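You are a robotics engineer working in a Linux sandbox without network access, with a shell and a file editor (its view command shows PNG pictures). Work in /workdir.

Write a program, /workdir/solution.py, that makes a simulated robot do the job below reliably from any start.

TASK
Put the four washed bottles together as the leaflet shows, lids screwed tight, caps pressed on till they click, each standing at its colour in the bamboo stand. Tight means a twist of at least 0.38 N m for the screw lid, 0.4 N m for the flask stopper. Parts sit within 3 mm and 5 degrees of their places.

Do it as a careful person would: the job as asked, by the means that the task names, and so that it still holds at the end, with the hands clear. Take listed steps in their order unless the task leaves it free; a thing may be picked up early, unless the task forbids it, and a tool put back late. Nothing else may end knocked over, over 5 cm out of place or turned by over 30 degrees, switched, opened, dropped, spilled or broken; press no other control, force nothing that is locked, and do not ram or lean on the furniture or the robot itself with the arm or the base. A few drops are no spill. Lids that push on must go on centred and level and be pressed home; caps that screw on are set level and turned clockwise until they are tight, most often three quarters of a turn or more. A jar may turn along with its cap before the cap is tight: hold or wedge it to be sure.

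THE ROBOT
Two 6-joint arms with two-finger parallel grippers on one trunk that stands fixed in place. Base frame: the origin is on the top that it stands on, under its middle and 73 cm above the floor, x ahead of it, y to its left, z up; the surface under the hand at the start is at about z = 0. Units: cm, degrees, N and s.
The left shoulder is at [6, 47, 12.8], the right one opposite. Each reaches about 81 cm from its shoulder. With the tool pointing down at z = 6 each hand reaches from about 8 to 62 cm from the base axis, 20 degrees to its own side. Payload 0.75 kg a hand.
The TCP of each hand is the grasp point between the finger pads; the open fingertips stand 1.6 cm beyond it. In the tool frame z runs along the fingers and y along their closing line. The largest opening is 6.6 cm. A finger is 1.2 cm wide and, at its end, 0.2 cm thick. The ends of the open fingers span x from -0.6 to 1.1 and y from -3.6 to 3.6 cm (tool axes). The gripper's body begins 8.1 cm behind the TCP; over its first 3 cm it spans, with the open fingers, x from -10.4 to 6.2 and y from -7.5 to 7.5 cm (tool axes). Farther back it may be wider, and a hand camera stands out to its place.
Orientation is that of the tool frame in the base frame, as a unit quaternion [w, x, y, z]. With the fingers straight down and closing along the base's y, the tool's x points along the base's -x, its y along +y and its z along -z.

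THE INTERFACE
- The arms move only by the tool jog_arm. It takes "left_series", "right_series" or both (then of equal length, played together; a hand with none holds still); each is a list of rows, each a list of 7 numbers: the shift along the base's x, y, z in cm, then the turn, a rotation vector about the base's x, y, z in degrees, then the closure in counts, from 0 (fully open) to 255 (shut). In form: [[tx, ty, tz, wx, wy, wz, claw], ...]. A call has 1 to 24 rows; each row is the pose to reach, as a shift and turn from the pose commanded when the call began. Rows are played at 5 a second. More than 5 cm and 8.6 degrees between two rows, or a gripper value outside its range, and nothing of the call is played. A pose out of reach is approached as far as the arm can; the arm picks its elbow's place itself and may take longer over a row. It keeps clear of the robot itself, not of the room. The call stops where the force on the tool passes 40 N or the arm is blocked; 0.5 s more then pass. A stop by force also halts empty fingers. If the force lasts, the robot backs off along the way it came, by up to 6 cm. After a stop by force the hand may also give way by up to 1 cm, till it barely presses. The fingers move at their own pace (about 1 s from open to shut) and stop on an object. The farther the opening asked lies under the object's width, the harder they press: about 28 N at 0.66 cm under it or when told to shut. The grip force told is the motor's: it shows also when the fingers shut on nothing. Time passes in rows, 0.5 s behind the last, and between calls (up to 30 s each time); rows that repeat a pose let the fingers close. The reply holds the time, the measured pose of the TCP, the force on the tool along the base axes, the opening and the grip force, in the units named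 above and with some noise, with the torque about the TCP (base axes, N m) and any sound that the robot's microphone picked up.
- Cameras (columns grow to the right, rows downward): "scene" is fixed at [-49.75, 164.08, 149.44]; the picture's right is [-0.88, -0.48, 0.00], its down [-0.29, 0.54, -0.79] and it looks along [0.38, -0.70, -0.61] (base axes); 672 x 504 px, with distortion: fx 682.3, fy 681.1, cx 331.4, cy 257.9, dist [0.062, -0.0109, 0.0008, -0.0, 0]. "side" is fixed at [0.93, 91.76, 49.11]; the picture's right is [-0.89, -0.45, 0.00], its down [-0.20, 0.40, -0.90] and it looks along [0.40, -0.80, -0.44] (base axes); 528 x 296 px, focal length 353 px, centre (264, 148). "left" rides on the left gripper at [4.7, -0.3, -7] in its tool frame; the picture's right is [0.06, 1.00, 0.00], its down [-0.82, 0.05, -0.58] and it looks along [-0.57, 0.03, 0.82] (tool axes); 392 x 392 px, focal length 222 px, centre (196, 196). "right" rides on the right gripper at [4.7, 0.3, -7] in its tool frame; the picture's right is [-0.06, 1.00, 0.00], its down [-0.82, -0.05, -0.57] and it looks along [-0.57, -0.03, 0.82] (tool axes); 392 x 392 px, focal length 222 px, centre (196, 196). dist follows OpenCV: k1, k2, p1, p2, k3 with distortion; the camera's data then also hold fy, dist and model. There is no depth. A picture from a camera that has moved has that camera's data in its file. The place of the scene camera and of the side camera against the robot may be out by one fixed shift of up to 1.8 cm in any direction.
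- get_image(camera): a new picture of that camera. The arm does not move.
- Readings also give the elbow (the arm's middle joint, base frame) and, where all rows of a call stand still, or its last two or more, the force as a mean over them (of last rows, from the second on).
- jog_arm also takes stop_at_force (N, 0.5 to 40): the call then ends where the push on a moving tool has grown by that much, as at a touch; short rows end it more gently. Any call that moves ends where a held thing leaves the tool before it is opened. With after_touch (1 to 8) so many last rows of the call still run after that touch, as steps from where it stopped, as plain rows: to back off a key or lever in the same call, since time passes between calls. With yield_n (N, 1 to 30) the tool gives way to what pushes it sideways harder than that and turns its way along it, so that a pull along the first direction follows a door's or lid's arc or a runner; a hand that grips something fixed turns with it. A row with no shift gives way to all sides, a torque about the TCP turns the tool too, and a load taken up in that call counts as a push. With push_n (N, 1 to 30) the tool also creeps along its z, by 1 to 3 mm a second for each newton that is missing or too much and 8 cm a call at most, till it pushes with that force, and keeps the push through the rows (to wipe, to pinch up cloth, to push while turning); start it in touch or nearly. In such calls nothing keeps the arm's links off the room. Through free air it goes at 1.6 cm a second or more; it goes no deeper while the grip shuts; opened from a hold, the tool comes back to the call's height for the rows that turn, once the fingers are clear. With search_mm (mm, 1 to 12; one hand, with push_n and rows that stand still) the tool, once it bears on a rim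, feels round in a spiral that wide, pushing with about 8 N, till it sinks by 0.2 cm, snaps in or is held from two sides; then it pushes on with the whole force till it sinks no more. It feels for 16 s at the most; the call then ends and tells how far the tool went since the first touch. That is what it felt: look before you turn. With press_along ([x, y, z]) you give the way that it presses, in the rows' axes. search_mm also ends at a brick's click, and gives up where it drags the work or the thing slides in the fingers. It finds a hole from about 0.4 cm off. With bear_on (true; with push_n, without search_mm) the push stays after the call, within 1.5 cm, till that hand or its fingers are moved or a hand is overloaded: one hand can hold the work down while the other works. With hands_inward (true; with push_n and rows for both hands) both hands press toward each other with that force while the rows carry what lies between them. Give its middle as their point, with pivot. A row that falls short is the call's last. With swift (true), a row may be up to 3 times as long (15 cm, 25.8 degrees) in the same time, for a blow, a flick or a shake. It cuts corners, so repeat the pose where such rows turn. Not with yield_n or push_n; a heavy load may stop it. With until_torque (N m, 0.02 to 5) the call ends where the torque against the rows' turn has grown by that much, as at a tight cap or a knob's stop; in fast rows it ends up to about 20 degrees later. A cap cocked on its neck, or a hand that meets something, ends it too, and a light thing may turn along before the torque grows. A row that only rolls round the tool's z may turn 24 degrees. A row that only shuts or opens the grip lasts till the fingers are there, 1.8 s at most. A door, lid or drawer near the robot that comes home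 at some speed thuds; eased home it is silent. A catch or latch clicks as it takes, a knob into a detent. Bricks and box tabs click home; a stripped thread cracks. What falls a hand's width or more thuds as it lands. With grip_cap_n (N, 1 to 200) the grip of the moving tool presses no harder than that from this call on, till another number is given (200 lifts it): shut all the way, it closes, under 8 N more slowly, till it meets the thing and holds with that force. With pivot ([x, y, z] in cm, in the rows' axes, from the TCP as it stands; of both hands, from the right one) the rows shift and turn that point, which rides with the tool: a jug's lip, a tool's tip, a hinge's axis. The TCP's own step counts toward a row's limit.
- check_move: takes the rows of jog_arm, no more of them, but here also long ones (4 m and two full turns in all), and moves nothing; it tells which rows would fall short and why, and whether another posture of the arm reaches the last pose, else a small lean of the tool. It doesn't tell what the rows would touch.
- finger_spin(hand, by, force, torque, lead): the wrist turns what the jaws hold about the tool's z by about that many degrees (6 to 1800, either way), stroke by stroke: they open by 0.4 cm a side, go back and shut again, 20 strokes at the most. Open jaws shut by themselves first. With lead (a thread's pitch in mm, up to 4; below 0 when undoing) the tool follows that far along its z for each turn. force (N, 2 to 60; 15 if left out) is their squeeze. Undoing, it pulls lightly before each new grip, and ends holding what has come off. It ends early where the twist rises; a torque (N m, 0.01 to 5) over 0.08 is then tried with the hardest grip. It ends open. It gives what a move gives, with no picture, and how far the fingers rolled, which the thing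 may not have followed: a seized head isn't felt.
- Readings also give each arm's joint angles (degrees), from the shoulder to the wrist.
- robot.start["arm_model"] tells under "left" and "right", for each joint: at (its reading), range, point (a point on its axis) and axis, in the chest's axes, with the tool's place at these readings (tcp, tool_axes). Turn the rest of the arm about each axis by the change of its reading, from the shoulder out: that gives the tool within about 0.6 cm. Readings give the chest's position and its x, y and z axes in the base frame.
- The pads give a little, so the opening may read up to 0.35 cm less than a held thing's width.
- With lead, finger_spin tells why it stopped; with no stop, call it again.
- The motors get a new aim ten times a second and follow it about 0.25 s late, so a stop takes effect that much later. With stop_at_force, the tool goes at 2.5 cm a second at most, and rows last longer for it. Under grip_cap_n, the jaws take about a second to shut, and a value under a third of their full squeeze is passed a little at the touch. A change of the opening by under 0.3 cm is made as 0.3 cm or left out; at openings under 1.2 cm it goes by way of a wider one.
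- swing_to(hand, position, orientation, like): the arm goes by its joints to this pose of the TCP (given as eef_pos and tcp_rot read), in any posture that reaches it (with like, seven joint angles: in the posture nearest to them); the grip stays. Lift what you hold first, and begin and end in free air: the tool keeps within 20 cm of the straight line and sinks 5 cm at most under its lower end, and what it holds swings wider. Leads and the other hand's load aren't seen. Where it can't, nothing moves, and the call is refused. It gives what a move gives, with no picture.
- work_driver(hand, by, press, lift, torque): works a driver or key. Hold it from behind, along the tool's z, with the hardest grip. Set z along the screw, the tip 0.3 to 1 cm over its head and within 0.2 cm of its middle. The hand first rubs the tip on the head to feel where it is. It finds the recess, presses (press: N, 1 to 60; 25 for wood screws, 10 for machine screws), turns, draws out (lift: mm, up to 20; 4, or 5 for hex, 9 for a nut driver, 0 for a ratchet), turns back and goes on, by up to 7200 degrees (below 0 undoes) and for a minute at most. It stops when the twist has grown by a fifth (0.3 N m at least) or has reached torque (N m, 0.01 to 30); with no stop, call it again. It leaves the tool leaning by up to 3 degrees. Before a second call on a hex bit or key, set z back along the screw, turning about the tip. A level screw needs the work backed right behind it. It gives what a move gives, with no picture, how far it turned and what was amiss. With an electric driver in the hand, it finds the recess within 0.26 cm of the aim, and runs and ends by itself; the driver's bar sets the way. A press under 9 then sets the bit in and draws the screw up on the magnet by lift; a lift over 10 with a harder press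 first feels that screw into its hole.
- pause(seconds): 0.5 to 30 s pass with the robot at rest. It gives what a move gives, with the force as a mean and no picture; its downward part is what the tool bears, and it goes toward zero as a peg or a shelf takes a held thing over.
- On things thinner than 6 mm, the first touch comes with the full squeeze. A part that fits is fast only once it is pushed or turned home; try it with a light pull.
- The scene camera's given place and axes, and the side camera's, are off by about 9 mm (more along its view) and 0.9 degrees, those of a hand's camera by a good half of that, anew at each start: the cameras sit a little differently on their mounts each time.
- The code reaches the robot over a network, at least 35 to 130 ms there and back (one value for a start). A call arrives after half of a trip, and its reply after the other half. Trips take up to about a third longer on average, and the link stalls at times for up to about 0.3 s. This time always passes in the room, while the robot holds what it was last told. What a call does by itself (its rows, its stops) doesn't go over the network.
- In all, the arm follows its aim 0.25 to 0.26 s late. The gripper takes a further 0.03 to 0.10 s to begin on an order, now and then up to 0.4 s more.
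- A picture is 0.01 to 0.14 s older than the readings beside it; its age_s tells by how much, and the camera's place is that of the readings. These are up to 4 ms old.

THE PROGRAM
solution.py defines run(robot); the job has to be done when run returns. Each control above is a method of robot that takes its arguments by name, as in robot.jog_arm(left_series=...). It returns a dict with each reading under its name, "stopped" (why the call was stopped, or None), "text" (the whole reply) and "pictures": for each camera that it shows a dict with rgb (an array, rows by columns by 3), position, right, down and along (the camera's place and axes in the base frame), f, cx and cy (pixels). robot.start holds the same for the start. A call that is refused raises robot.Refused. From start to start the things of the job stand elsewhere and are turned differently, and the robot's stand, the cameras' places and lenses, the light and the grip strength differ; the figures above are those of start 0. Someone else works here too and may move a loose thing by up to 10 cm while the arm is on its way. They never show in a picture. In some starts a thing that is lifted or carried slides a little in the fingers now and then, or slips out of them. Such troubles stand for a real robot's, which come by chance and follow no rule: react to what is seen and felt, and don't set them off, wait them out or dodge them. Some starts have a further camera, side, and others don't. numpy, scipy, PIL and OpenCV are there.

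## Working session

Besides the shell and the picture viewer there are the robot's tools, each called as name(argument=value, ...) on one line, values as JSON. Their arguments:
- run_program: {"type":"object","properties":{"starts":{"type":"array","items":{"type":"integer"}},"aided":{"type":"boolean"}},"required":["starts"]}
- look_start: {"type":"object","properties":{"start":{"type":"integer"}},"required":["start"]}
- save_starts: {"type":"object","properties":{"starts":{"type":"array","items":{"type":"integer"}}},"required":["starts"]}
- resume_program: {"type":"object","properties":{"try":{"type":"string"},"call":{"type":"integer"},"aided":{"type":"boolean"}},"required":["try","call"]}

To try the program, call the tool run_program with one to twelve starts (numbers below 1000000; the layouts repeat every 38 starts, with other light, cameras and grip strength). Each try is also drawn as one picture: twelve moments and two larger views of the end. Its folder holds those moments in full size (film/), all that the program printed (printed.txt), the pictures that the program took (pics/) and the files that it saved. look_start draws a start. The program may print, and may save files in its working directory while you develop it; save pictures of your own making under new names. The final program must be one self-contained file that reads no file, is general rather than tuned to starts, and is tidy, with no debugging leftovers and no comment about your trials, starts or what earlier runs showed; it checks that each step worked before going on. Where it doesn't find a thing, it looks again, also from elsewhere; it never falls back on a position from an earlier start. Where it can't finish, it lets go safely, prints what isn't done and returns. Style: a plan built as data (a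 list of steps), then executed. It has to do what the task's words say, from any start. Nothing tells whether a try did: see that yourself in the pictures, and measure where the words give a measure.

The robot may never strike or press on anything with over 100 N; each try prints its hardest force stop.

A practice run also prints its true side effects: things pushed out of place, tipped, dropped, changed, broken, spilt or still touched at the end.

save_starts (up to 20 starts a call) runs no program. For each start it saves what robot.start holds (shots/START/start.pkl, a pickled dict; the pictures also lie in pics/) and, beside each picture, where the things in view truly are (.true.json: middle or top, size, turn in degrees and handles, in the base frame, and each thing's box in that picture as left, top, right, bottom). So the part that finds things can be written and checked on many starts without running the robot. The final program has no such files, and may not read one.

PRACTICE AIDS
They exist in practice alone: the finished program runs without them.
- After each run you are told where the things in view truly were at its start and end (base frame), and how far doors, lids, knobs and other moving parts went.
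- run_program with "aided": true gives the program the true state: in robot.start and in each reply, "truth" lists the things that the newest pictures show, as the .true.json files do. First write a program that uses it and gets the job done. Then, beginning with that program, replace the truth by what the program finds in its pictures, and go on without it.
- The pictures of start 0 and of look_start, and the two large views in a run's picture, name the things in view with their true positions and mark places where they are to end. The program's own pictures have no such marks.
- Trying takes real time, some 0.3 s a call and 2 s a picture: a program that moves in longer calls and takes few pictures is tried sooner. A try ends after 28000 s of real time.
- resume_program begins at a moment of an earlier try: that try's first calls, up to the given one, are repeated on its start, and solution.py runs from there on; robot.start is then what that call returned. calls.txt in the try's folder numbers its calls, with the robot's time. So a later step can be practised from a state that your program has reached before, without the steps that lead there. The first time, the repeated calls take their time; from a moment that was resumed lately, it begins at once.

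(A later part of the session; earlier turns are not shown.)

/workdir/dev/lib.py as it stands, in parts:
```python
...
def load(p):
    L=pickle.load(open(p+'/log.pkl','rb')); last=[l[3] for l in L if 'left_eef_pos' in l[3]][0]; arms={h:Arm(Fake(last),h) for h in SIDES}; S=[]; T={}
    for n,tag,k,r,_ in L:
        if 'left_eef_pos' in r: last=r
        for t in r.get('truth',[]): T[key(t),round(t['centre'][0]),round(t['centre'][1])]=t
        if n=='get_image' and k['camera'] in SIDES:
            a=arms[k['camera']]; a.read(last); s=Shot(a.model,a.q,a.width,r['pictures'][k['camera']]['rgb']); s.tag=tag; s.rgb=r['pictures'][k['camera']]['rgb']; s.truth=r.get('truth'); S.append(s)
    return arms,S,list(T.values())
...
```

```bash
cd /workdir; cat src/30_see.py
```

```text
# --------------------------------------------------------------------------- measuring in pictures

FOCAL, CENTRE, SIZE = 222.3, 195.5, 392
HUES = {"green": (132, 32, .28), "blue": (220, 22, .33), "red": (357, 15, .42), "yellow": (46, 8, .5), "wood": (32, 9, .26)}


def project(eye, axes, points):
    local = rotate(np.swapaxes(axes, -1, -2), points - eye)
    return FOCAL * local[..., :2] / np.maximum(local[..., 2:], 0.3) + CENTRE


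def sample(layer, pixels):
    """Values of a picture layer between its pixels."""
    flat = np.clip(pixels.reshape(-1, 2), -2, SIZE + 1).astype(np.float32)
    grid = np.vstack([flat, np.zeros((256 - len(flat) % 256, 2), np.float32)]).reshape(-1, 256, 2)
    values = cv2.remap(layer, grid[..., 0], grid[..., 1], cv2.INTER_LINEAR, borderMode=cv2.BORDER_CONSTANT)
    return values.reshape(-1, *layer.shape[2:])[:len(flat)].reshape(*pixels.shape[:-1], *layer.shape[2:])


def blurred(layer, sigma):
    return cv2.GaussianBlur(layer.astype(np.float32), (0, 0), sigma)


def ramp(value, low, high):
    return np.clip((value - low) / (high - low), 0, 1).astype(np.float32)


def finger_corners(width, way):
    """One finger as its camera sees it: outer edge, the two corners of the tip, inner edge (tool frame)."""
    return np.array([[1.437, 1.758, -2.0], [0.715, 0.18, 1.6], [0.715, 0, 1.6], [-0.267, 0, 1.6],
                     [-2.498, 0.618, -4.5]]) * [1, way, 1] + [0, way * width / 2, 0]


class Shot:
    """A picture of a hand camera with the table's colour made white, and where it was taken from."""

    def __init__(self, model, q, width, rgb):
        self.model, self.q, self.width = model, q, width
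        self.eye, self.axes = model.camera(q)
        self.mask_fingers()
        soft = blurred(rgb, 1.0)
        high, low = soft.max(2), soft.min(2)
        grey = (high - low < 0.35 * high) & (high < 250) & (self.free > 0)
        grey &= high >= np.percentile(high[grey], 40) if grey.sum() > 500 else False
        white = np.median(soft[grey], 0) if grey.any() else np.full(3, 180, np.float32)
        self.image = blurred(rgb / white, 0.7)
        hue, strength, value = cv2.split(cv2.cvtColor(blurred(rgb / white, 0.8), cv2.COLOR_RGB2HSV))
        self.tint = {}
        for colour, (middle, spread, least) in HUES.items():
            self.tint[colour] = (ramp(np.abs((hue - middle + 180) % 360 - 180), spread * 1.25, spread * 0.75)
                                 * ramp(strength, least - 0.08, least + 0.08) * ramp(value, 0.06, 0.14))
        self.tint["wood"] *= ramp(strength, 0.76, 0.66)
        self.tint["black"] = ramp(value, 0.62, 0.48) * ramp(strength * value, 0.12, 0.07)
        self.plain = ramp(strength * value, 0.14, 0.08)

    def mask_fingers(self):
        free = np.ones((SIZE, SIZE), np.uint8)
        for way in (-1, 1):
            outer, *tip, inner = project(*self.model.mount(), finger_corners(self.width, way))
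            beyond = inner + unit(inner - tip[-1]) * 500
            side = CENTRE + way * 900
            cv2.fillPoly(free, [np.int32([(side, outer[1]), outer, *tip, beyond, (side, beyond[1])])], 0)
        free[[0, -1]] = free[:, [0, -1]] = 0
        self.free = cv2.erode(free, np.ones((7, 7), np.uint8)).astype(np.float32)

    def pixels(self, points):
        return project(self.eye, self.axes, points)

    def shows(self, points):
        return (sample(self.free, self.pixels(points)) > 0.9) & ((points - self.eye) @ self.axes[:, 2] > 2)

    def rays(self, pixels):
        return np.concatenate([(pixels - CENTRE) / FOCAL, np.ones(pixels.shape[:-1] + (1,))], -1) @ self.axes.T

    def on_level(self, pixels, height):
        rays = self.rays(pixels)
        return self.eye + rays * ((height - self.eye[2]) / np.minimum(rays[..., 2:], -0.05))

    def shift(self, step):
        self.eye, self.axes = self.eye + step[:3], spin(step[3:]) @ self.axes


def normals_of(eye, axes, points, tangents):
    pixels = project(eye, axes, points)
    along = unit(project(eye, axes, points + 0.01 * tangents) - pixels)
    return pixels, np.c_[-along[:, 1], along[:, 0]]


def profiles(layer, pixels, normals, reach):
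    """A layer's values across each edge, in half pixels, averaged a little along it."""
    steps = np.arange(-reach - 1, reach + 1.01, 0.5)
    line = pixels[:, None] + steps[:, None] * normals[:, None]
    along = np.c_[-normals[:, 1], normals[:, 0]][:, None]
    return steps[1:-1], sum(sample(layer, line + k * along) for k in (-1, 0, 1)) / 3


def peaks(steps, contrast):
    """Place and height of the best peak in each row, nearer ones preferred; height 0 if there is none."""
    inner = contrast[:, 1:-1]
    local = (inner >= contrast[:, :-2]) & (inner >= contrast[:, 2:])
    best = (inner * local * (1 - 0.6 * (steps[1:-1] / steps[-1]) ** 2)).argmax(1)
    rows = np.arange(len(best))
    left, top, right = (contrast[rows, best + k] for k in range(3))
    place = steps[best + 1] + 0.25 * np.clip((left - right) / np.minimum(left - 2 * top + right, -1e-9), -1, 1)
    return place, top * local[rows, best]


def visible_outline(shot, thing, others):
    """The edge points of a thing that should show in a picture, and their tangents (world frame)."""
    eye = thing.to_own(shot.eye)
    points, tangents = thing.shape.outline(eye, 3.5 * np.linalg.norm(eye) / FOCAL)
    keep = shot.shows(thing.to_world(points))
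    keep[keep] = ~thing.shape.hides(points[keep], eye, -0.04)
    points, tangents = thing.to_world(points[keep]), tangents[keep] @ thing.axes.T
    keep = ~hidden(shot, points, [other for other in others if other is not thing])
    return points[keep], tangents[keep]


def hidden(shot, points, things, margin=0.12):
    out = np.zeros(len(points), bool)
    rays = unit(points - shot.eye)
    for thing in things:
        middle = thing.to_world([0, 0, thing.shape.height / 2]) - shot.eye
        size = math.hypot(thing.shape.radius, thing.shape.height / 2) + margin
        near = (rays @ middle) ** 2 > middle @ middle - size ** 2
        if near.any():
            out[near] |= thing.shape.hides(thing.to_own(points[near]), thing.to_own(shot.eye), margin)
    return out


class Edges:
    """Where the outline of a thing was found in a picture, searched within reach pixels."""

    def __init__(self, shot, thing, others, reach):
        self.shot, self.thing = shot, thing
        points, tangents = visible_outline(shot, thing, others)
        pixels, normals = normals_of(shot.eye, shot.axes, points, tangents)
        steps, values = profiles(shot.image, pixels, normals, reach)
        place, contrast = peaks(steps, np.linalg.norm(values[:, 2:] - values[:, :-2], axis=2))
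        found = pixels + place[:, None] * normals
        keep = (contrast > 0.025) & (sample(shot.free, found) > 0.9)
        self.expected, self.points = len(points), thing.to_own(points[keep])
        self.normals, self.found, self.trust = normals[keep], found[keep], np.minimum(contrast[keep] / 0.1, 1)

    def misses(self):
        """World points, their misses in pixels, and how these grow as the points move."""
        shot, points = self.shot, self.thing.to_world(self.points)
        pixels = shot.pixels(points)
        depth = np.maximum((points - shot.eye) @ shot.axes[:, 2], 0.3)
        growth = np.c_[self.normals * FOCAL, -(self.normals * (pixels - CENTRE)).sum(1)] / depth[:, None]
        return points, ((pixels - self.found) * self.normals).sum(1), growth @ shot.axes.T

    def weights(self, miss, scale):
        return self.trust / (1 + (miss / scale) ** 2) / 0.8 ** 2

    def agreement(self):
        """How many of the expected edge points lie on an edge, and their share."""
        count = float((self.trust * (np.abs(self.misses()[1]) < 0.9)).sum())
        return count, count / max(self.expected, 1)


def motion_rows(points, growth, pivot):
    return np.hstack([growth, np.radians(np.cross(points - pivot, growth))])


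def fit(shots, thing, others, freedom, pivot=None, reaches=(5, 3, 2, 1.5)):
    """Moves a thing onto its edges. freedom's rows are the motions allowed, each one standard error long.

    Returns how many edge points agree in the end, their share, and the variance left of each freedom.
    """
    pivot = (thing.at if pivot is None else pivot).copy()
    freedom = np.asarray(freedom, float)
    used = np.zeros(len(freedom))
    for reach in reaches:
        found = [Edges(shot, thing, others, reach) for shot in shots]
        for _ in range(3):
            normal, pull = np.eye(len(freedom)), used.copy()
            for edges in found:
                points, miss, growth = edges.misses()
                rows = motion_rows(points, growth, pivot) @ freedom.T
                weighted = rows.T * edges.weights(miss, reach / 3.5)
                normal, pull = normal + weighted @ rows, pull + weighted @ miss
            step = -np.linalg.solve(normal, pull)
            thing.shift(step @ freedom, pivot)
            used, pivot = used + step, pivot + (step @ freedom)[:3]
    count = sum(edges.agreement()[0] for edges in found)
    return count, count / max(sum(edges.expected for edges in found), 1), np.diag(np.linalg.inv(normal))


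def anneal(score, starts, spread, rng, rounds=7, keep=25):
    """Random search for the best score, beginning with these candidates and narrowing as it goes."""
    for step in range(rounds):
        best = starts[np.argsort(-score(starts))[:keep]]
        jitter = rng.normal(size=(30 * keep, starts.shape[1])) * spread * 0.72 ** step
        starts = np.vstack([best, np.repeat(best, 30, 0) + jitter])
    values = score(starts)
    return starts[values.argmax()], values.max()


# --------------------------------------------------------------------------- calibrating the arms

def fit_mount(shots):
    """Finds the camera's place on its gripper from the outline of the fingers."""
    model = shots[0].model
    corners = [(finger_corners(shots[0].width, way), way) for way in (-1, 1)]
    points, tangents = joined([(edge[0], edge[1] * way) for c, way in corners for edge in (
        stroke(c[2], c[3], 5, 0.22), stroke(c[3], c[4], 24, 0.04), stroke(c[0], c[1], 24, 0.06))])
    greys = [shot.image.mean(2) for shot in shots]
    soft = blurred(np.clip(np.max(greys, 0), 0.3, 0.65), 2)
    shifts = np.stack(np.meshgrid(*[np.arange(-1.35, 1.36, 0.15)] * 3), -1).reshape(-1, 1, 3)
    normals = normals_of(model.lens, model.lens_axes, points, tangents)[1]
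    pixels = np.clip(project(model.lens + shifts, model.lens_axes, points), 5, SIZE - 6)
    error = np.zeros(20)
    error[14:17] = shifts[(sample(soft, pixels + 4 * normals) - sample(soft, pixels - 4 * normals)).sum(1).argmax(), 0]
    for reach in (8, 5, 3, 2, 2, 2):
        lens, axes = model.mount(error)
        pixels, normals = normals_of(lens, axes, points, tangents)
        depth = (points - lens) @ axes[:, 2]
        growth = (np.c_[normals * FOCAL, -(normals * (pixels - CENTRE)).sum(1)] / depth[:, None]) @ axes.T
        rows = motion_rows(points, growth, lens)
        normal = np.diag(Model.SPREAD[14:] ** -2.0)
        pull = normal @ error[14:]
        for grey in greys:
            steps, values = profiles(grey, pixels, normals, reach)
            place, contrast = peaks(steps, (values[:, 2:] - values[:, :-2]) * (values[:, :-2] < 0.7))
            good = (contrast > 0.05) & (pixels > reach + 2).all(1) & (pixels < SIZE - reach - 3).all(1)
            weighted = rows.T * good / (1 + (place * 4 / reach) ** 2) / (0.1 * len(greys))
            normal, pull = normal + weighted @ rows, pull + weighted @ place
        error[14:] -= np.linalg.solve(normal, pull)
    model.error[14:] = model.prior[14:] = error[14:]
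    model.prior_weight[14:, 14:] = normal
    for shot in shots:
        shot.mask_fingers()


def spot_stand(shot, stand, doubt, rng):
    """Finds the stand by its colours, then turns and shifts the picture's camera to fit its edges.

    doubt is how far (degrees) the camera may be turned. A stand not yet found is put where it is seen.
    """
    shape, top = stand.shape, stand.shape.height
    along = np.linspace(-17, 17, 11)
    layers = [(blurred(shot.tint["wood"], 1.5), [(x, y, top) for x in along for y in (-2.7, 0.3, 3.6)], 1.0),
              (blurred(shot.tint["wood"], 1.5), [(x, y, 2) for x in along for y in (-8, 8)]
               + [(x, y, 2) for x in (-21, 21) for y in (-3, -1, 1, 3)], -1.0)]
    layers += [(blurred(shot.tint[colour], 2.5), [(x + d, shape.MARK_Y, top) for d in (-1.5, 0, 1.5)], 3.0)
               for colour, (x, _) in shape.HOLES.items()]
    wrist = shot.model.tool(shot.q)[3]

    def score(guess):
        turn = np.swapaxes(spin(guess[:, 3:]), 1, 2)
        total = -0.5 * (guess[:, 3:] ** 2).sum(1) / doubt ** 2
        for layer, points, weight in layers:
            world = np.array(points) @ about(2, -guess[:, 2]) + np.c_[guess[:, :2], np.zeros(len(guess))][:, None]
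            total += weight * sample(layer, shot.pixels((world - wrist) @ np.swapaxes(turn, 1, 2) + wrist)).sum(1)
        return total

    count = 5000
    turns = rng.normal(size=(count, 3)) * doubt
    if stand.at is None:
        wood = np.argwhere(cv2.erode(shot.tint["wood"] * shot.free, np.ones((3, 3))) > 0.7)[:, ::-1]
        if len(wood) < 300:
            return 0
        places = np.c_[shot.on_level(wood[rng.integers(len(wood), size=count)].astype(float), top)[:, :2],
                       rng.uniform(-180, 180, count)]
        turns *= 0.3
    else:
        yaw = math.degrees(math.atan2(stand.axes[1, 0], stand.axes[0, 0]))
        places = np.r_[stand.at[:2], yaw] + rng.normal(size=(count, 3)) * 0.4 * doubt
    spread = np.r_[1.5, 1.5, 4, np.full(3, doubt * 0.5)] * (1 if stand.at is None else 0.6)
    guess = anneal(score, np.c_[places, turns], spread, rng, rounds=9)[0]
    seen = Thing(stand.name, stand.colour, shape, np.r_[guess[:2], 0], about(2, guess[2]))
    flat = seen.at, seen.axes
    seen.shift(np.r_[0, 0, 0, -guess[3:]], wrist)
    agreeing, share, _ = fit([shot], seen, [], np.diag([1, 1, 1, 3, 3, 3]), shot.eye, (8, 6, 4, 3, 2, 1.5))
    if agreeing < 70 or share < 0.42:
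        return 0
    if stand.at is None:
        stand.at, stand.axes = flat
    shot.eye, shot.axes = stand.to_world(seen.to_own(shot.eye)), stand.axes @ seen.axes.T @ shot.axes
    return agreeing


def adjust(shots, things, reaches):
    """Fits the arms' errors, the cameras' poses and the things' places on the table to all edges at once."""
    models = list({shot.model.side: shot.model for shot in shots}.values())
    blocks, size = {}, 0
    for item, length in [(m, 20) for m in models] + [(t, 3) for t in things] + [(s, 6) for s in shots]:
        blocks[id(item)], size = np.arange(size, size + length), size + length
    stray = np.repeat([0.06, 0.12], 3)
    for reach in reaches:
        found = [Edges(shot, thing, things, reach) for shot in shots for thing in things
                 if shot.shows(thing.to_world([[0, 0, 0], [0, 0, thing.shape.height], [8, 0, 3], [-8, 0, 3]])).any()]
        for turn in range(3):
            normal, pull = np.eye(size) * 1e-3, np.zeros(size)

            def add(items, rows, miss, weights):
                index = np.concatenate([blocks[id(item)] for item in items])
                normal[np.ix_(index, index)] += (rows.T * weights) @ rows
                pull[index] += (rows.T * weights) @ miss

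            for edges in found:
                points, miss, growth = edges.misses()
                rows = np.hstack([motion_rows(points, growth, edges.thing.at)[:, [0, 1, 5]],
                                  -motion_rows(points, growth, edges.shot.eye)])
                add([edges.thing, edges.shot], rows, miss, edges.weights(miss, reach / 3.5))
            for shot in shots:
                eye, axes, slope = slopes(lambda error: shot.model.camera(shot.q, error), shot.model.error)
                miss = difference(shot.eye, shot.axes, eye, axes)
                shot.stray = np.linalg.norm(miss / stray)
                add([shot.model, shot], np.hstack([-slope, np.eye(6)]), miss, stray ** -2 / (1 + (shot.stray / 6) ** 2))
            for model in models:
                index = blocks[id(model)]
                normal[np.ix_(index, index)] += model.prior_weight
                pull[index] += model.prior_weight @ (model.error - model.prior)
            step = -np.linalg.solve(normal, pull)
            for model in models:
                model.error += step[blocks[id(model)]]
            for thing in things:
                x, y, yaw = step[blocks[id(thing)]]
                thing.shift(np.array([x, y, 0, 0, 0, yaw]), thing.at)
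            for shot in shots:
                shot.shift(step[blocks[id(shot)]])


def fit_arms(shots, stand):
    """Fits the arms' errors and the stand's place to the camera poses that spot_stand found."""
    models = list({shot.model.side: shot.model for shot in shots}.values())
    size, stray = 20 * len(models) + 3, np.repeat([0.15, 0.3], 3)
    for turn in range(8):
        normal, pull = np.eye(size) * 1e-3, np.zeros(size)
        for shot in shots:
            eye, axes, slope = slopes(lambda error: shot.model.camera(shot.q, error), shot.model.error)
            miss = difference(shot.eye, shot.axes, eye, axes)
            rows = np.zeros((6, size))
            first = 20 * models.index(shot.model)
            rows[:, first:first + 20] = -slope
            rows[:, -3:] = np.c_[np.eye(6)[:, :2], np.r_[np.radians(np.cross(UP, shot.eye - stand.at)), UP]]
            shot.stray = np.linalg.norm(miss / stray)
            weighted = rows.T * stray ** -2 / (1 + (shot.stray / max(4, 60 / 2 ** turn)) ** 2)
            normal, pull = normal + weighted @ rows, pull + weighted @ miss
        for k, model in enumerate(models):
            normal[20 * k:20 * k + 20, 20 * k:20 * k + 20] += model.prior_weight
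            pull[20 * k:20 * k + 20] += model.prior_weight @ (model.error - model.prior)
        step = -np.linalg.solve(normal, pull)
        for k, model in enumerate(models):
            model.error += step[20 * k:20 * k + 20]
        poses = [(stand.to_own(shot.eye), stand.axes.T @ shot.axes) for shot in shots]
        stand.shift(np.array([step[-3], step[-2], 0, 0, 0, step[-1]]), stand.at)
        for shot, (eye, axes) in zip(shots, poses):
            shot.eye, shot.axes = stand.to_world(eye), stand.axes @ axes
```

```bash
cd /workdir; cat src/40_arm.py src/50_plan.py
```

```text
# --------------------------------------------------------------------------- driving an arm

class Arm:
    """One arm: its readings, and moves that allow for the friction in its soft joints."""

    def __init__(self, robot, side):
        self.robot, self.side, self.model = robot, side, Model(side)
        self.claw, self.held = 0, None
        self.read(robot.start)
        self.lag, self.lag_known = self.band(self.q, 0), False

    def read(self, reply):
        """Takes the readings of a reply; the joints are sharpened by the finer reading of the TCP."""
        def value(name):
            return np.array(reply[f"{self.side}_{name}"], float)

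        told, rot = np.delete(value("joint angles"), 2), value("tcp_rot")
        weight = 1 / np.repeat([0.015, 0.08], 3)
        tcp, axes, slope = slopes(lambda q: forward(self.side, q), told)
        miss = difference(value("eef_pos"), Rotation.from_quat(np.roll(rot, -1)).as_matrix(), tcp, axes) * weight
        slope = slope * weight[:, None]
        self.q = told + np.linalg.solve(slope.T @ slope + np.eye(6) / 0.035 ** 2, slope.T @ miss)
        self.width, self.squeeze = float(value("gripper_width")), float(value("finger_force"))
        self.force, self.torque = value("contact_force"), value("torque")
        self.stopped, self.text = reply.get("stopped"), reply.get("text", "")

    def pose(self):
        return self.model.tool(self.q)[:2]

    def band(self, q, way):
        """By how much the command must lead each joint that moves this way (-1 to 1)."""
        lever = np.linalg.norm((forward(self.side, q)[3] - SHOULDER[self.side])[:2])
        middle = np.array([0, -0.027 * lever, -0.3, 0, -0.14, 0.05])
        return middle + way * np.array([0.18, 0.4 + 0.015 * lever, 0.45, 0.2, 0.28, 0.2])

    def play(self, path, **options):
        """Sends up to 24 joint vectors as the rows of one call. True if it ran to its end."""
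        start, way, last = self.q, np.zeros(6), self.q
        origin, origin_axes = forward(self.side, start + self.lag)[:2]
        rows, at, at_axes = [], origin, origin_axes
        for q in path:
            way, last = np.clip(way + (q - last) / np.array([.2, .1, .12, .3, .3, .3]), -1, 1), q
            aim = q + self.band(q, way)
            tcp, axes = forward(self.side, aim)[:2]
            step = difference(tcp, axes, at, at_axes)
            pieces = int(max(np.linalg.norm(step[:3]) / 4.9, np.linalg.norm(step[3:]) / 8.4)) + 1
            for part in np.arange(1, pieces + 1) / pieces:
                rows.append(difference(at + step[:3] * part, spin(step[3:] * part) @ at_axes, origin, origin_axes))
            at, at_axes = tcp, axes
        self.jog(rows[:24], **options)
        if self.stopped or options or len(rows) > 24:
            self.forget_lag(start)
        else:
            self.learn_lag(aim - self.q, way, start)
        return not self.stopped

    def jog(self, rows, **options):
        series = [[float(x) for x in row] + [int(self.claw)] for row in rows]
        self.read(self.robot.jog_arm(**{self.side + "_series": series}, **options))

    def forget_lag(self, start):
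        self.lag, self.lag_known = self.band(self.q, np.clip((self.q - start) / 0.5, -1, 1) * 0.5), False

    def learn_lag(self, lag, way, start):
        moved = (np.abs(way) > 0.9) & (np.abs(self.q - start) > 0.15)
        far = np.abs(self.q - start).max() > 15 or not self.lag_known
        usual = self.band(self.q, way)
        gain = np.where(moved, 0.8 if far else np.array([.4, .8, .5, .4, .4, .4]), np.array([.3, 0, 0, .3, .3, .3]))
        self.lag = np.clip(lag + gain * (usual - lag), self.band(self.q, -1) - 0.15, self.band(self.q, 1) + 0.15)
        self.lag_known = True

    def follow(self, corners, pace=3.4):
        """Goes by straight lines in joint space through these corners, easing in and out."""
        knots = np.vstack([self.q, *corners])
        dense = np.vstack([np.linspace(a, b, 25)[:-1] for a, b in zip(knots, knots[1:])] + [knots[-1]])
        tcp, axes = forward(self.side, dense)[:2]
        turned = np.linalg.norm(spin_of(axes[1:] @ np.swapaxes(axes[:-1], 1, 2)), axis=1)
        cost = np.max([np.linalg.norm(np.diff(tcp, axis=0), axis=1) / pace, turned / (2.1 * pace),
                       np.abs(np.diff(dense, axis=0)).max(1) / (2.6 * pace)], axis=0)
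        along = np.r_[0, np.cumsum(cost)]
        ease = min(1.5, along[-1])
        count = int(math.ceil(along[-1] + ease + 1e-6))
        speed = np.minimum(np.minimum(np.arange(1, count + 1), np.arange(count, 0, -1)) / 2.5, 1)
        marks = np.cumsum(speed) / speed.sum() * along[-1]
        path = np.stack([np.interp(marks, along, dense[:, j]) for j in range(6)], 1)
        return all(self.play(piece) for piece in np.array_split(path, math.ceil(count / 21)))

    def reach(self, point, goal, axes, pace=2.5):
        """Takes a point of the tool frame along a straight line to goal."""
        tcp, now = self.pose()
        at, q, corners = tcp + now @ point, self.q, []
        turn = spin_of(axes @ now.T)
        count = int(max(np.linalg.norm(goal - at) / 3, np.linalg.norm(turn) / 15)) + 1
        for part in np.arange(1, count + 1) / count:
            q = self.model.refine(q, point, at + (goal - at) * part, spin(turn * part) @ now)
            corners.append(q)
        return self.follow(corners, pace)

    def settle(self, point, goal, axes, within=0.08, height=0.15, tries=7):
        """Corrects until a point of the tool frame is at goal; the last bit is left to the wrist."""
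        for _ in range(tries):
            tcp, now = self.pose()
            miss = difference(goal, axes, tcp + now @ point, now)
            side, level = np.linalg.norm(miss[:2]), np.linalg.norm(miss[3:5])
            if side < within and abs(miss[2]) < height and level < 1.0:
                return True
            if side < 0.25 and abs(miss[2]) < height and level < 0.7:
                def pose_of(q):
                    at, tool = self.model.tool(q)[:2]
                    return at + tool @ point, tool

                slope = slopes(pose_of, self.q)[2][:2, 3:5]
                q = self.q.copy()
                q[3:5] += np.linalg.solve(slope.T @ slope + 0.002 * np.eye(2), slope.T @ miss[:2])
            else:
                q = self.model.refine(self.q, point, goal, axes)
            if not self.play([q]):
                break
        return False

    def set_width(self, width, **options):
        self.claw = int(round(255 * (1 - np.clip(width, 0, OPEN) / OPEN)))
        self.jog([np.zeros(6)], **options)
# --------------------------------------------------------------------------- keeping clear of things

# Balls (x, y, z, radius) in the tool frame that cover one finger, measured from its pad, and the gripper's body.
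FINGER = np.array([[.22, .1, 1.2, .55], [.1, .45, .2, .9], [0, .9, -1.5, 1.5], [-.2, 1.4, -4, 2.3], [0, 1.5, -6.6, 2.6]])
BODY = np.array([[0, -5.4, -9.8, 2.6], [0, -2, -9.8, 2.8], [0, 2, -9.8, 2.8], [0, 5.4, -9.8, 2.6], [4.2, 0, -8.9, 2.5],
                 [4, 0, -12, 2.7], [0, 0, -13.5, 4], [0, 0, -17.5, 4.2], [0, 0, -21, 4.6], [-4.5, 0, -12.5, 3],
                 [-8, -2, -12.5, 3], [-8, 2, -12.5, 3], [-8, -2, -15.5, 3], [-8, 2, -15.5, 3]])
# Upright cylinders (x, y, radius, height) of the robot itself: the camera post and the arms' feet.
TRUNK = [(-1, -1.5, 6.5, 70)] + [(6, y, r, h) for y in (-47, 47) for r, h in ((10, 2.5), (6, 16))]


@dataclass
class Hold:
    """A thing in the fingers and its pose in the tool frame."""
    thing: Thing
    at: np.ndarray
    axes: np.ndarray

    @classmethod
    def of(cls, thing, tcp, tool):
        return cls(thing, (thing.at - tcp) @ tool, tool.T @ thing.axes)

    def carry(self, tcp, tool):
        self.thing.at, self.thing.axes = tcp + tool @ self.at, tool @ self.axes

    def balls(self):
        shape = self.thing.shape
        points = np.vstack([ring(max(shape.radius_at(z) - 0.3, 0), z, 7)[0]
                            for z in np.linspace(0.35, shape.height - 0.35, int(shape.height / 3) + 2)])
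        return np.c_[points @ self.axes.T + self.at, np.full(len(points), 0.35)]


def outside(*gaps):
    """Distance from a convex body, given how far a point lies beyond each of its faces."""
    gaps = np.stack(np.broadcast_arrays(*gaps))
    return np.linalg.norm(np.maximum(gaps, 0), axis=0) + np.minimum(gaps.max(0), 0)


def arm_balls(model, q, width, hold=None):
    """Centres (poses x balls x 3) and radii of the balls that cover an arm; the last seven are its links."""
    fingers = [FINGER * [1, way, 1, 1] + [0, way * width / 2, 0, 0] for way in (-1, 1)]
    balls = np.vstack(fingers + [BODY] + ([hold.balls()] if hold else []))
    tcp, axes, elbow, wrist = model.tool(np.atleast_2d(q))
    links = [wrist + (elbow - wrist) * part for part in (0.2, 0.4, 0.6, 0.8, 1)]
    links += [elbow + (SHOULDER[model.side] - elbow) * part for part in (0.25, 0.5)]
    centres = np.concatenate([balls[:, :3] @ np.swapaxes(axes, 1, 2) + tcp[:, None], np.stack(links, 1)], 1)
    return centres, np.r_[balls[:, 3], np.full(7, 4.5)]


class Room:
    """What stands on the table, and ways for an arm between it all."""

    def __init__(self, arms, things):
        self.arms, self.things = arms, things
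        self.leaflet = None  # the middle of its lower edge, and its axes with x pointing behind it
        self.clutter = []  # upright cylinders round whatever else was seen
        self.span = (-57.0, 57.0)
        self.rng = np.random.default_rng(1)

    def standing(self):
        held = [arm.held.thing for arm in self.arms if arm.held]
        return [thing for thing in self.things if thing.at is not None and thing not in held]

    def behind_leaflet(self, points):
        if self.leaflet is None:
            return np.full(points.shape[:-1], 99.0)
        depth, along, height = np.moveaxis((points - self.leaflet[0]) @ self.leaflet[1], -1, 0)
        return outside(np.abs(along) - 21.5, np.maximum(height * 0.5 - depth * 0.866, height - 27), depth - 24)

    def distance(self, points, ignore=()):
        """From points to the nearest thing on the table."""
        nearest = self.behind_leaflet(points)
        low, high = points.reshape(-1, 3).min(0) - 6, points.reshape(-1, 3).max(0) + 6
        for thing in self.standing():
            shape = thing.shape
            if thing in ignore or np.linalg.norm(np.clip(thing.at, low, high) - thing.at) > shape.radius + shape.height:
                continue
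            x, y, z = np.moveaxis(thing.to_own(points), -1, 0)
            level = np.abs(z - shape.height / 2) - shape.height / 2
            if isinstance(shape, StandShape):
                nearest = np.minimum(nearest, outside(np.abs(x) - shape.HALF[0], np.abs(y) - shape.HALF[1], level))
            else:
                nearest = np.minimum(nearest, outside(np.hypot(x, y) - shape.radius, level))
        return np.minimum(nearest, self.from_posts(points, self.clutter))

    @staticmethod
    def from_posts(points, posts):
        if not len(posts):
            return np.full(points.shape[:-1], 99.0)
        x, y, radius, height = np.transpose(posts)
        points = points[..., None]
        return outside(np.hypot(points[..., 0, :] - x, points[..., 1, :] - y) - radius, points[..., 2, :] - height).min(-1)

    def clearance(self, arm, q, width=None, hold=None, ignore=(), floor=0.0):
        """For each pose, the least gap between the arm (with what it holds) and anything else."""
        centres, radii = arm_balls(arm.model, q, arm.width if width is None else width, hold)
        gaps = self.distance(centres, [*ignore, hold.thing] if hold else ignore)
        gaps = np.min([gaps, centres[..., 2] - floor, 81 - centres[..., 0],
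                       centres[..., 1] - self.span[0] + 5, self.span[1] + 5 - centres[..., 1]], 0)
        gaps[:, :-7] = np.minimum(gaps[:, :-7], self.from_posts(centres[:, :-7], TRUNK))
        gaps = (gaps - radii).min(1)
        for other in self.arms:
            if other is not arm:
                theirs, sizes = arm_balls(other.model, other.q, other.width, other.held)
                if np.abs(centres[..., 1] - theirs[0, :, 1].mean()).min() < 35:
                    apart = np.linalg.norm(centres[:, :, None] - theirs[0], axis=-1) - radii[:, None] - sizes
                    gaps = np.minimum(gaps, apart.min((1, 2)) - 1)
        return gaps

    def waypoints(self, arm, start, goal):
        """Poses that a way from start to goal may lead through: near its ends, and all over the table."""
        tcp, axes = arm.model.tool(np.array([start, goal]))[:2]
        rng, count, side = self.rng, 260, arm.side
        end = rng.integers(2, size=count)
        near = np.arange(count) < count * 0.55
        offsets = rng.normal(size=(count, 3)) * rng.uniform(0, 9, (count, 1))
        offsets[:, 2] = rng.uniform(0, 22, count)
        offsets[:24, :2] = 0
        between = tcp[0] + (tcp[1] - tcp[0]) * rng.random((count, 1)) + rng.normal(size=(count, 3)) * 12
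        between[:, 2] = rng.uniform(tcp[:, 2].min(), 38, count)
        points = np.where(near[:, None], tcp[end] + offsets, between)
        swing = about(2, heading(side, points) - heading(side, tcp)[end])
        tools = swing @ axes[end]
        if not arm.held:
            tools[~near] = tool_axes(heading(side, points[~near]), rng.uniform(0, 30, (~near).sum()))
        q = arm.model.joints(points, tools)
        return q[in_range(q)]

    def route(self, arm, goal, margin=1.8):
        """Corners of a way in joint space from where the arm is to goal, or None."""
        start, hold = arm.q, arm.held
        ends = arm.model.tool(np.array([start, goal]))[0]
        slack = self.clearance(arm, np.array([start, goal]), hold=hold) - 0.15

        def is_clear(q):
            tcp, axes = arm.model.tool(q)[:2]
            needed = (slack + 0.3 * np.linalg.norm(tcp[:, None] - ends, axis=-1)).min(1).clip(None, margin)
            upright = (axes @ hold.axes)[:, 2, 2] > upright_enough if hold else True
            return (self.clearance(arm, q, hold=hold) >= needed) & upright

        def length(a, b):
            lever = np.array([0.8, 0.8, 0.6, 0.3, 0.35, 0.15])
            return np.linalg.norm((a - b) * lever, axis=-1)

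        def passable(a, b):
            return is_clear(np.linspace(a, b, int(length(a, b) / 2) + 3)[1:-1]).all()

        if hold:
            upright_enough = min(0.975, (arm.model.tool(np.array([start, goal]))[1] @ hold.axes)[:, 2, 2].min() - 0.01)
        if passable(start, goal):
            return [goal]
        nodes = self.waypoints(arm, start, goal)
        nodes = np.vstack([start, goal, nodes[is_clear(nodes)]])
        costs, passed = length(nodes[:, None], nodes) + 4, set()
        costs[0, 1] = costs[1, 0] = np.inf
        for _ in range(400):
            before = dijkstra(costs, indices=0, return_predecessors=True)[1]
            if before[1] < 0:
                return None
            way = [1]
            while way[0]:
                way.insert(0, before[way[0]])
            for a, b in sorted(zip(way, way[1:]), key=min):
                if (a, b) not in passed and not passable(nodes[a], nodes[b]):
                    costs[a, b] = costs[b, a] = np.inf
                    break
                passed.add((a, b))
            else:
                return list(nodes[way[1:]])
        return None
```

```bash
cd /workdir; cat dev/lib.py dev/rec.py dev/tcal.py dev/tleaf.py dev/tour.py dev/show.py
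```

```text
import sys,glob,json,pickle,os,time
sys.path.insert(0,'/workdir/dev')
_src=''.join(open(f).read() for f in sorted(glob.glob('/workdir/src/*.py')))
open('/tmp/built.py','w').write(_src); exec(compile(_src,'/tmp/built.py','exec'))
from montage import montage
np.set_printoptions(precision=2,suppress=True,linewidth=190,floatmode='fixed',sign=' ')
def key(t):
    n=t['name']
    if n=='screw lid': n={5.6:'green lid',5.8:'blue lid',5.4:'yellow lid'}.get(t['size'][0],n)
    return n
def tours():
    D={}
    for p in sorted(glob.glob('/workdir/runs/01[5-9]_start*'))+sorted(glob.glob('/workdir/tours/*')):
        if os.path.exists(p+'/log.pkl'): D[int(p.split('start')[1])]=p
    return dict(sorted(D.items()))
class Fake:
    def __init__(s,r): s.start=r
def load(p):
    L=pickle.load(open(p+'/log.pkl','rb')); last=[l[3] for l in L if 'left_eef_pos' in l[3]][0]; arms={h:Arm(Fake(last),h) for h in SIDES}; S=[]; T={}
    for n,tag,k,r,_ in L:
        if 'left_eef_pos' in r: last=r
        for t in r.get('truth',[]): T[key(t),round(t['centre'][0]),round(t['centre'][1])]=t
        if n=='get_image' and k['camera'] in SIDES:
            a=arms[k['camera']]; a.read(last); s=Shot(a.model,a.q,a.width,r['pictures'][k['camera']]['rgb']); s.tag=tag; s.rgb=r['pictures'][k['camera']]['rgb']; s.truth=r.get('truth'); S.append(s)
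    return arms,S,list(T.values())
def draw(shot,things,scale=1,others=None,crop=None):
    im=cv2.resize((255*np.clip(shot.image[...,::-1]*.75,0,1)**.8).astype(np.uint8),None,fx=scale,fy=scale,interpolation=cv2.INTER_CUBIC)
    for t in things:
        if t.at is None: continue
        for u in shot.pixels(visible_outline(shot,t,others if others is not None else [o for o in things if o.at is not None])[0]): cv2.circle(im,tuple(((u+.5)*scale).astype(int)),1 if scale>1.5 else 0,(255,0,255),-1)
    return np.ascontiguousarray(im[::-1,::-1])


import pickle as _pickle


class Recorder:
    def __init__(s, robot):
        s._r = robot; s.start = robot.start; s.Refused = robot.Refused; s.log = []; s.tag = ''; s.last = robot.start
    def __getattr__(s, name):
        def call(**k):
            r = getattr(s._r, name)(**k)
            s.log.append((name, s.tag, k, r, 0))
            if 'left_eef_pos' in r: s.last = r
            return r
        return call
    def save(s): _pickle.dump(s.log, open('log.pkl', 'wb'))
from lib import *
def calib(p,verbose=True):
    arms,S,T=load(p); rng=np.random.default_rng(0); stand=Thing('stand','wood',StandShape()); good=[]; t0=time.time(); log=[]
    for h in SIDES:
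        ss=[s for s in S if s.model.side==h]; fit_mount(ss[:6])
        sv=sorted([s for s in ss if s.tag=='survey'],key=lambda s:-(s.tint['wood']*s.free).sum())[:3]; n=0
        for s in sv+[s for s in ss if s.tag=='stand']:
            s.eye,s.axes=s.model.camera(s.q); a=spot_stand(s,stand,3 if n<2 else 1.5,rng); log.append(int(a))
            if a: good.append(s); n+=1; fit_arms(good,stand)
    st=[round(s.stray,1) for s in good]; good=[s for s in good if s.stray<8]; adjust(good,[stand],(2,1.5))
    ts=[t for t in T if 'stand' in t['name']][0]
    if verbose: print(p[-12:],log,'stray',np.percentile(st,[50,100]).round(1),np.percentile([s.stray for s in good],[50,100]).round(1),'err',stand.at[:2]-ts['centre'][:2],round(np.degrees(np.arctan2(stand.axes[1,0],stand.axes[0,0]))-ts['yaw'],1),round(time.time()-t0,1),'s')
    for s in S:
        if s not in good: s.eye,s.axes=s.model.camera(s.q)
    return arms,S,T,stand,good
if __name__=='__main__':
    for k,p in tours().items():
        arms,S,T,stand,good=calib(p)
        for h in SIDES: print('    ',arms[h].model.error)
from tcal import *
def cloud(S):
    sift=cv2.SIFT_create(900); F=[]
    for s in S:
        g=np.clip(s.image.mean(2)*170,0,255).astype(np.uint8); k,d=sift.detectAndCompute(g,s.free.astype(np.uint8))
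        F.append((unit(s.rays(np.array([p.pt for p in k]).reshape(-1,2)-.25)),d))
    out=[]
    for i in range(len(S)):
        for j in range(i):
            b=S[i].eye-S[j].eye
            if not 5<np.linalg.norm(b)<35 or len(F[i][0])<5 or len(F[j][0])<5: continue
            m=[a for a,c in cv2.BFMatcher().knnMatch(F[i][1],F[j][1],k=2) if a.distance<.8*c.distance]
            if not m: continue
            u,v=F[i][0][[a.queryIdx for a in m]],F[j][0][[a.trainIdx for a in m]]; n=np.cross(u,v); nn=(n*n).sum(1)
            t=(np.cross(-b,v)*n).sum(1)/nn; t2=(np.cross(-b,u)*n).sum(1)/nn; gap=np.abs(n@b)/np.sqrt(nn)
            ok=(gap<.008*t)&(nn>.02)&(t>10)&(t2>10); out.append((S[i].eye+u*t[:,None])[ok])
    return np.vstack(out)
if __name__=='__main__':
  ims=[]
  for k,p in tours().items():
    arms,S,T,stand,good=calib(p,False); t0=time.time(); P=cloud(S); Q=P[(P[:,2]>3)&(P[:,2]<35)&(P[:,0]>stand.at[0])]; rng=np.random.default_rng(0); best=0
    for _ in range(500):
        a,b,c=Q[rng.integers(len(Q),size=3)]; n=unit(np.cross(b-a,c-a)); m=np.abs((Q-a)@n)<.4
        if m.sum()>best and abs(n).sum()>0: best,M=m.sum(),m
    c=Q[M].mean(0); n=np.linalg.svd(Q[M]-c)[2][2]; n*=-np.sign(n[0]); u=unit(np.cross(UP,n)); v=np.cross(n,u); o=c-v*c[2]/v[2]; a=(Q[M]-o)@u; b=(Q[M]-o)@v; o=o+u*(np.percentile(a,1)+np.percentile(a,99))/2
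    print(k,len(P),best,'lean',np.degrees(np.arcsin(n[2])).round(1),'yaw',np.degrees(np.arctan2(-n[1],-n[0])).round(1),'foot',o[:2],'rel',o[:2]-stand.at[:2],'u',np.ptp(np.percentile(a,[1,99])).round(1),'v',np.percentile(b,[1,99]),round(time.time()-t0,1))
    if k in(0,1,2,7):
        A,B=np.meshgrid(np.arange(-25,25,.125),np.arange(34,-4,-.125)); G=o+A[...,None]*u+B[...,None]*v
        acc=[np.where(s.shows(G)[...,None],sample(s.image,s.pixels(G)),np.nan) for s in good]; im=np.nan_to_num(np.nanmedian(acc,0)); im=(np.clip(im[...,::-1]*.7,0,1)*255).astype(np.uint8).copy()
        for t in range(0,400,40): cv2.line(im,(t,296),(t,304),(0,0,255))
        for t in range(32,300,40): cv2.line(im,(0,t),(8,t),(0,0,255))
        ims.append(im)
        A,B=np.meshgrid(np.arange(85,-85,-.425),np.arange(100,-29,-.425)); G=np.stack([B,A,0*A],-1)
        acc=[np.where(s.shows(G)[...,None]&(np.linalg.norm(G-s.eye,axis=-1)<85)[...,None],sample(s.image,s.pixels(G)),np.nan) for s in S]; im=np.nan_to_num(np.nanmedian(acc,0)); im=(np.clip(im[...,::-1]*.7,0,1)*255).astype(np.uint8).copy()
        for q in P[P[:,2]>2]: cv2.circle(im,(int((85-q[1])/.425),int((100-q[0])/.425)),0,(255,0,255))
        for t in range(-80,81,20): cv2.putText(im,str(t),(int((85-t)/.425)-8,300),0,.3,(0,255,255))
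        for t in range(0,100,20): cv2.putText(im,str(t),(0,int((100-t)/.425)+3),0,.3,(0,255,255))
        ims.append(im)
  montage(ims,'/workdir/view/a.png',4,1.2)
def aim_at(arm,target,yaw,tilt,roll,height):
    for more in range(0,40,5):
        axes=tool_axes(yaw,tilt+more,roll); ray=axes@about(1,-13)@UP; lens=axes@arm.model.lens
        tcp=target-ray*(height+lens[2]-target[2])/-ray[2]-lens
        q=arm.model.joints(tcp,axes)
        if in_range(q) and q[2]>35: return q
def polar(arm,inward,r,z,tilt):
    yaw=SIDES[arm.side]*inward; p=SHOULDER[arm.side]*[1,1,0]+about(2,yaw)@[r,0,z]
    return arm.model.joints(p,tool_axes(yaw,tilt))
def run(robot):
    robot=Recorder(robot); arms=[Arm(robot,s) for s in SIDES]
    try:
        for arm in arms:
            p=arm.pose()[0]; s=SIDES[arm.side]; r=np.linalg.norm((p-SHOULDER[arm.side])[:2])
            arm.follow([polar(arm,s*heading(arm.side,p),min(r,30),33,0),polar(arm,0,18,33,0)])
        for arm in arms:
            s=SIDES[arm.side]; robot.tag='survey'
            for v in ((-14,19,33,-3),(18,19,33,-3),(50,19,33,-3),(85,22,33,-3),(62,40,32,5),(32,40,32,5),(0,40,32,5)):
                arm.follow([polar(arm,*v)]); robot.get_image(camera=arm.side)
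            st=[t for t in robot.last['truth'] if 'stand' in t['name']]; st=st or [t for l in robot.log for t in l[3].get('truth',[]) if 'stand' in t['name']]
            c=np.array(st[0]['centre'])+[0,-s*3,1.7]; hd=heading(arm.side,c); robot.tag='stand'
            for tilt,dy,roll in ((15,0,0),(10,0,45),(25,-35,0),(38,-12,-15),(25,25,30)):
                q=aim_at(arm,c,hd+s*dy,tilt,s*roll,29)
                if q is None: print('skip',tilt,dy); continue
                arm.follow([q]); robot.get_image(camera=arm.side)
            arm.follow([polar(arm,0,18,33,0)])
        robot.get_image(camera='scene')
    finally: robot.save()
import sys,glob; sys.path.insert(0,'/workdir/dev')
from data import *; from montage import *
def last(n=-1): return sorted(glob.glob('/workdir/runs/*'),key=lambda p:(int(os.path.basename(p).split('_')[0]),p))[n]
if __name__=='__main__':
    d=sys.argv[1] if len(sys.argv)>1 and sys.argv[1]!='-' else last()
    F=frames_log(d+'/log.pkl'); sel=eval(sys.argv[2]) if len(sys.argv)>2 else range(len(F)); cols=int(sys.argv[3]) if len(sys.argv)>3 else 4; sc=float(sys.argv[4]) if len(sys.argv)>4 else 1
    montage([np.ascontiguousarray((255*(F[i]['pic']['rgb'][::-1,::-1,::-1]/255)**.8).astype(np.uint8)) if F[i]['cam'] in SH else F[i]['pic']['rgb'][...,::-1] for i in sel],'/workdir/view/a.png',cols,sc,[f"{i} {F[i]['cam']} {F[i]['tag']}" for i in sel])
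```

```bash
cd /workdir; sed -i "s#runs/01\[5-9\]_start\*#runs/01[56]_start*#" dev/lib.py; cat dev/montage.py; cat solution.py | tail -80; python3 - <<'E'
import sys; sys.path.insert(0,'dev')
from lib import *
arms,S,T=load('runs/017_start2')
print([(i,s.tag) for i,s in enumerate(S)])
for t in T: print(t)
E
```

```text
import sys, cv2, numpy as np
def montage(files, out, cols, scale=1.0, labels=None):
    ims=[cv2.imread(f) if isinstance(f,str) else f for f in files]
    ims=[cv2.resize(i,None,fx=scale,fy=scale,interpolation=cv2.INTER_CUBIC if scale>1 else cv2.INTER_AREA) if scale!=1 else i.copy() for i in ims]
    h=max(i.shape[0] for i in ims); w=max(i.shape[1] for i in ims)
    rows=(len(ims)+cols-1)//cols
    M=np.zeros((rows*h,cols*w,3),np.uint8)
    for k,i in enumerate(ims):
        r,c=divmod(k,cols); M[r*h:r*h+i.shape[0],c*w:c*w+i.shape[1]]=i
        if labels: cv2.putText(M,str(labels[k]),(c*w+4,r*h+16),0,0.5,(0,255,255),1)
    cv2.imwrite(out,M)
if __name__=='__main__':
    import os
    montage(sys.argv[4:],sys.argv[1],int(sys.argv[2]),float(sys.argv[3]),[os.path.basename(f)[:-4] for f in sys.argv[4:]])
        def length(a, b):
            lever = np.array([0.8, 0.8, 0.6, 0.3, 0.35, 0.15])
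            return np.linalg.norm((a - b) * lever, axis=-1)

        def passable(a, b):
            return is_clear(np.linspace(a, b, int(length(a, b) / 2) + 3)[1:-1]).all()

        if hold:
            upright_enough = min(0.975, (arm.model.tool(np.array([start, goal]))[1] @ hold.axes)[:, 2, 2].min() - 0.01)
        if passable(start, goal):
            return [goal]
        nodes = self.waypoints(arm, start, goal)
        nodes = np.vstack([start, goal, nodes[is_clear(nodes)]])
        costs, passed = length(nodes[:, None], nodes) + 4, set()
        costs[0, 1] = costs[1, 0] = np.inf
        for _ in range(400):
            before = dijkstra(costs, indices=0, return_predecessors=True)[1]
            if before[1] < 0:
                return None
            way = [1]
            while way[0]:
                way.insert(0, before[way[0]])
            for a, b in sorted(zip(way, way[1:]), key=min):
                if (a, b) not in passed and not passable(nodes[a], nodes[b]):
                    costs[a, b] = costs[b, a] = np.inf
                    break
                passed.add((a, b))
            else:
                return list(nodes[way[1:]])
        return None




import pickle as _pickle


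class Recorder:
    def __init__(s, robot):
        s._r = robot; s.start = robot.start; s.Refused = robot.Refused; s.log = []; s.tag = ''; s.last = robot.start
    def __getattr__(s, name):
        def call(**k):
            r = getattr(s._r, name)(**k)
            s.log.append((name, s.tag, k, r, 0))
            if 'left_eef_pos' in r: s.last = r
            return r
        return call
    def save(s): _pickle.dump(s.log, open('log.pkl', 'wb'))
def run(robot):
    import pickle,time
    robot=Recorder(robot); arms=[Arm(robot,s) for s in SIDES]; D=pickle.load(open('/workdir/dev/w2.pkl','rb'))
    things=[Thing('stand','wood',StandShape(),*D['stand'])]
    for n,(x,y,d,h) in D['parts'].items(): things.append(Thing(n,'',Turned([(d/2,0),(d/2,h)]),np.array([x,y,0.])))
    room=Room(arms,things); room.leaflet=(np.array([54.67,6.76,0]),about(2,-1.8)); room.span=(-57,68)
    for a in arms: a.model.error=D[a.side]
    def go(a,q):
        t=time.time(); w=room.route(a,q); print(len(w) if w else None,round(time.time()-t,2),end='; ')
        if w and not a.follow(w): print('STOP',a.stopped)
        return w
    park={a.side:a.model.joints(SHOULDER[a.side]*[1,1,0]+[18,0,33],tool_axes(0)) for a in arms}
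    try:
        for a in arms: go(a,park[a.side])
        for a in arms:
            for t in things[1:]:
                if (t.at[1]>0)!=(a.side=='left'): continue
                H=t.shape.height; hd=heading(a.side,t.at); print('\n',t.name,end=' ')
                views=[((55,50,45,40,35),H*.5 if H<10 else H-3,25,11.5 if H<6 else 13),((0,10,20,30),H,15,12)]+([((45,35),H*.4,15,22)] if H>10 else [])
                for tilts,z,off,dist in views:
                    C=[]
                    for tilt in tilts:
                        for dy in (0,-20,20,-40,40,-60,60):
                            for more in (0,2,4,7):
                                axes=tool_axes(hd+dy,tilt); tcp=t.at+[0,0,z]-axes@about(1,-off)@UP*(dist+more)-axes@a.model.lens
                                C.append((abs(dy)*.1+abs(tilt-tilts[0])*.5+more*2,a.model.joints(tcp,axes)))
                    C=[c for c in sorted(C,key=lambda c:c[0]) if in_range(c[1]) and c[1][2]>30]
                    C=[c for c,g in zip(C,room.clearance(a,np.array([c[1] for c in C]),floor=-.3)) if g>1.0] if C else []
                    if C and go(a,C[0][1]): robot.tag=t.name; robot.get_image(camera=a.side)
                    else: print('none',end=' ')
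            go(a,park[a.side])
    finally: robot.save()
[(0, 'infuser bottle'), (1, 'infuser bottle'), (2, 'infuser bottle'), (3, 'pip sieve'), (4, 'pip sieve'), (5, 'wire mixing ball'), (6, 'tea flask'), (7, 'tea flask'), (8, 'tea flask'), (9, 'tea basket'), (10, 'tea basket'), (11, 'filter holder'), (12, 'spout cap g'), (13, 'spout cap g'), (14, 'blue lid'), (15, 'blue lid'), (16, 'spout cap b'), (17, 'spout cap b'), (18, 'cup'), (19, 'cup'), (20, 'yellow lid'), (21, 'fruit basket'), (22, 'fruit basket'), (23, 'mixer bottle'), (24, 'mixer bottle'), (25, 'mixer bottle'), (26, 'strainer'), (27, 'strainer'), (28, 'filter bottle'), (29, 'filter bottle'), (30, 'filter bottle'), (31, 'carbon filter'), (32, 'carbon filter'), (33, 'green lid'), (34, 'green lid'), (35, 'yellow cap'), (36, 'yellow cap'), (37, 'stopper'), (38, 'stopper')]
{'name': 'bamboo bottle stand', 'centre': [37.2, 3.9, 1.7], 'size': [37.0, 9.4, 3.4], 'yaw': -94.0, 'tilt': 0, 'foot_top_z': [0.0, 3.4]}
{'name': 'infuser bottle', 'centre': [67.8, 33.7, 8.0], 'size': [5.6, 5.6, 16.0], 'yaw': -96.0, 'tilt': 0, 'foot_top_z': [0.0, 16.0]}
{'name': 'fruit basket', 'centre': [59.9, -28.4, 4.9], 'size': [4.7, 4.7, 9.7], 'yaw': 108.0, 'tilt': 0, 'foot_top_z': [0.0, 9.7]}
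{'name': 'pip sieve', 'centre': [25.5, 11.2, 1.3], 'size': [4.2, 4.2, 2.5], 'yaw': 95.0, 'tilt': 0, 'foot_top_z': [0.0, 2.5]}
{'name': 'mixer bottle', 'centre': [42.1, -36.3, 7.5], 'size': [5.8, 5.8, 15.0], 'yaw': -22.0, 'tilt': 0, 'foot_top_z': [0.0, 15.0]}
{'name': 'wire mixing ball', 'centre': [20.8, 18.7, 1.8], 'size': [3.8, 3.8, 3.6], 'yaw': 79.0, 'tilt': 0, 'foot_top_z': [0.0, 3.6]}
{'name': 'strainer', 'centre': [29.5, -34.8, 1.3], 'size': [4.9, 4.9, 2.6], 'yaw': 176.0, 'tilt': 0, 'foot_top_z': [0.0, 2.6]}
{'name': 'tea flask', 'centre': [20.1, 38.6, 8.3], 'size': [5.8, 5.8, 16.5], 'yaw': -157.0, 'tilt': 0, 'foot_top_z': [0.0, 16.5]}
{'name': 'tea basket', 'centre': [47.2, 29.3, 3.6], 'size': [4.1, 4.1, 7.2], 'yaw': -90.0, 'tilt': 0, 'foot_top_z': [0.0, 7.2]}
{'name': 'filter bottle', 'centre': [40.5, -24.2, 8.5], 'size': [5.4, 5.4, 17.0], 'yaw': -94.0, 'tilt': 0, 'foot_top_z': [0.0, 17.0]}
{'name': 'filter holder', 'centre': [57.4, 33.9, 4.1], 'size': [4.5, 4.5, 8.2], 'yaw': 173.0, 'tilt': 0, 'foot_top_z': [0.0, 8.2]}
{'name': 'carbon filter', 'centre': [48.2, -16.1, 2.6], 'size': [3.8, 3.8, 5.2], 'yaw': 34.0, 'tilt': 0, 'foot_top_z': [0.0, 5.2]}
{'name': 'screw lid', 'centre': [31.5, -22.2, 2.3], 'size': [5.6, 5.6, 4.6], 'yaw': 77.0, 'tilt': 0, 'foot_top_z': [0.0, 4.6]}
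{'name': 'spout cap', 'centre': [27.8, 22.3, 1.0], 'size': [3.1, 3.1, 1.9], 'yaw': -107.0, 'tilt': 0, 'foot_top_z': [0.0, 1.9]}
{'name': 'screw lid', 'centre': [32.8, 33.2, 2.2], 'size': [5.8, 5.8, 4.4], 'yaw': -87.0, 'tilt': 0, 'foot_top_z': [0.0, 4.4]}
{'name': 'spout cap', 'centre': [20.6, 2.1, 1.0], 'size': [3.1, 3.1, 1.9], 'yaw': 46.0, 'tilt': 0, 'foot_top_z': [0.0, 1.9]}
```

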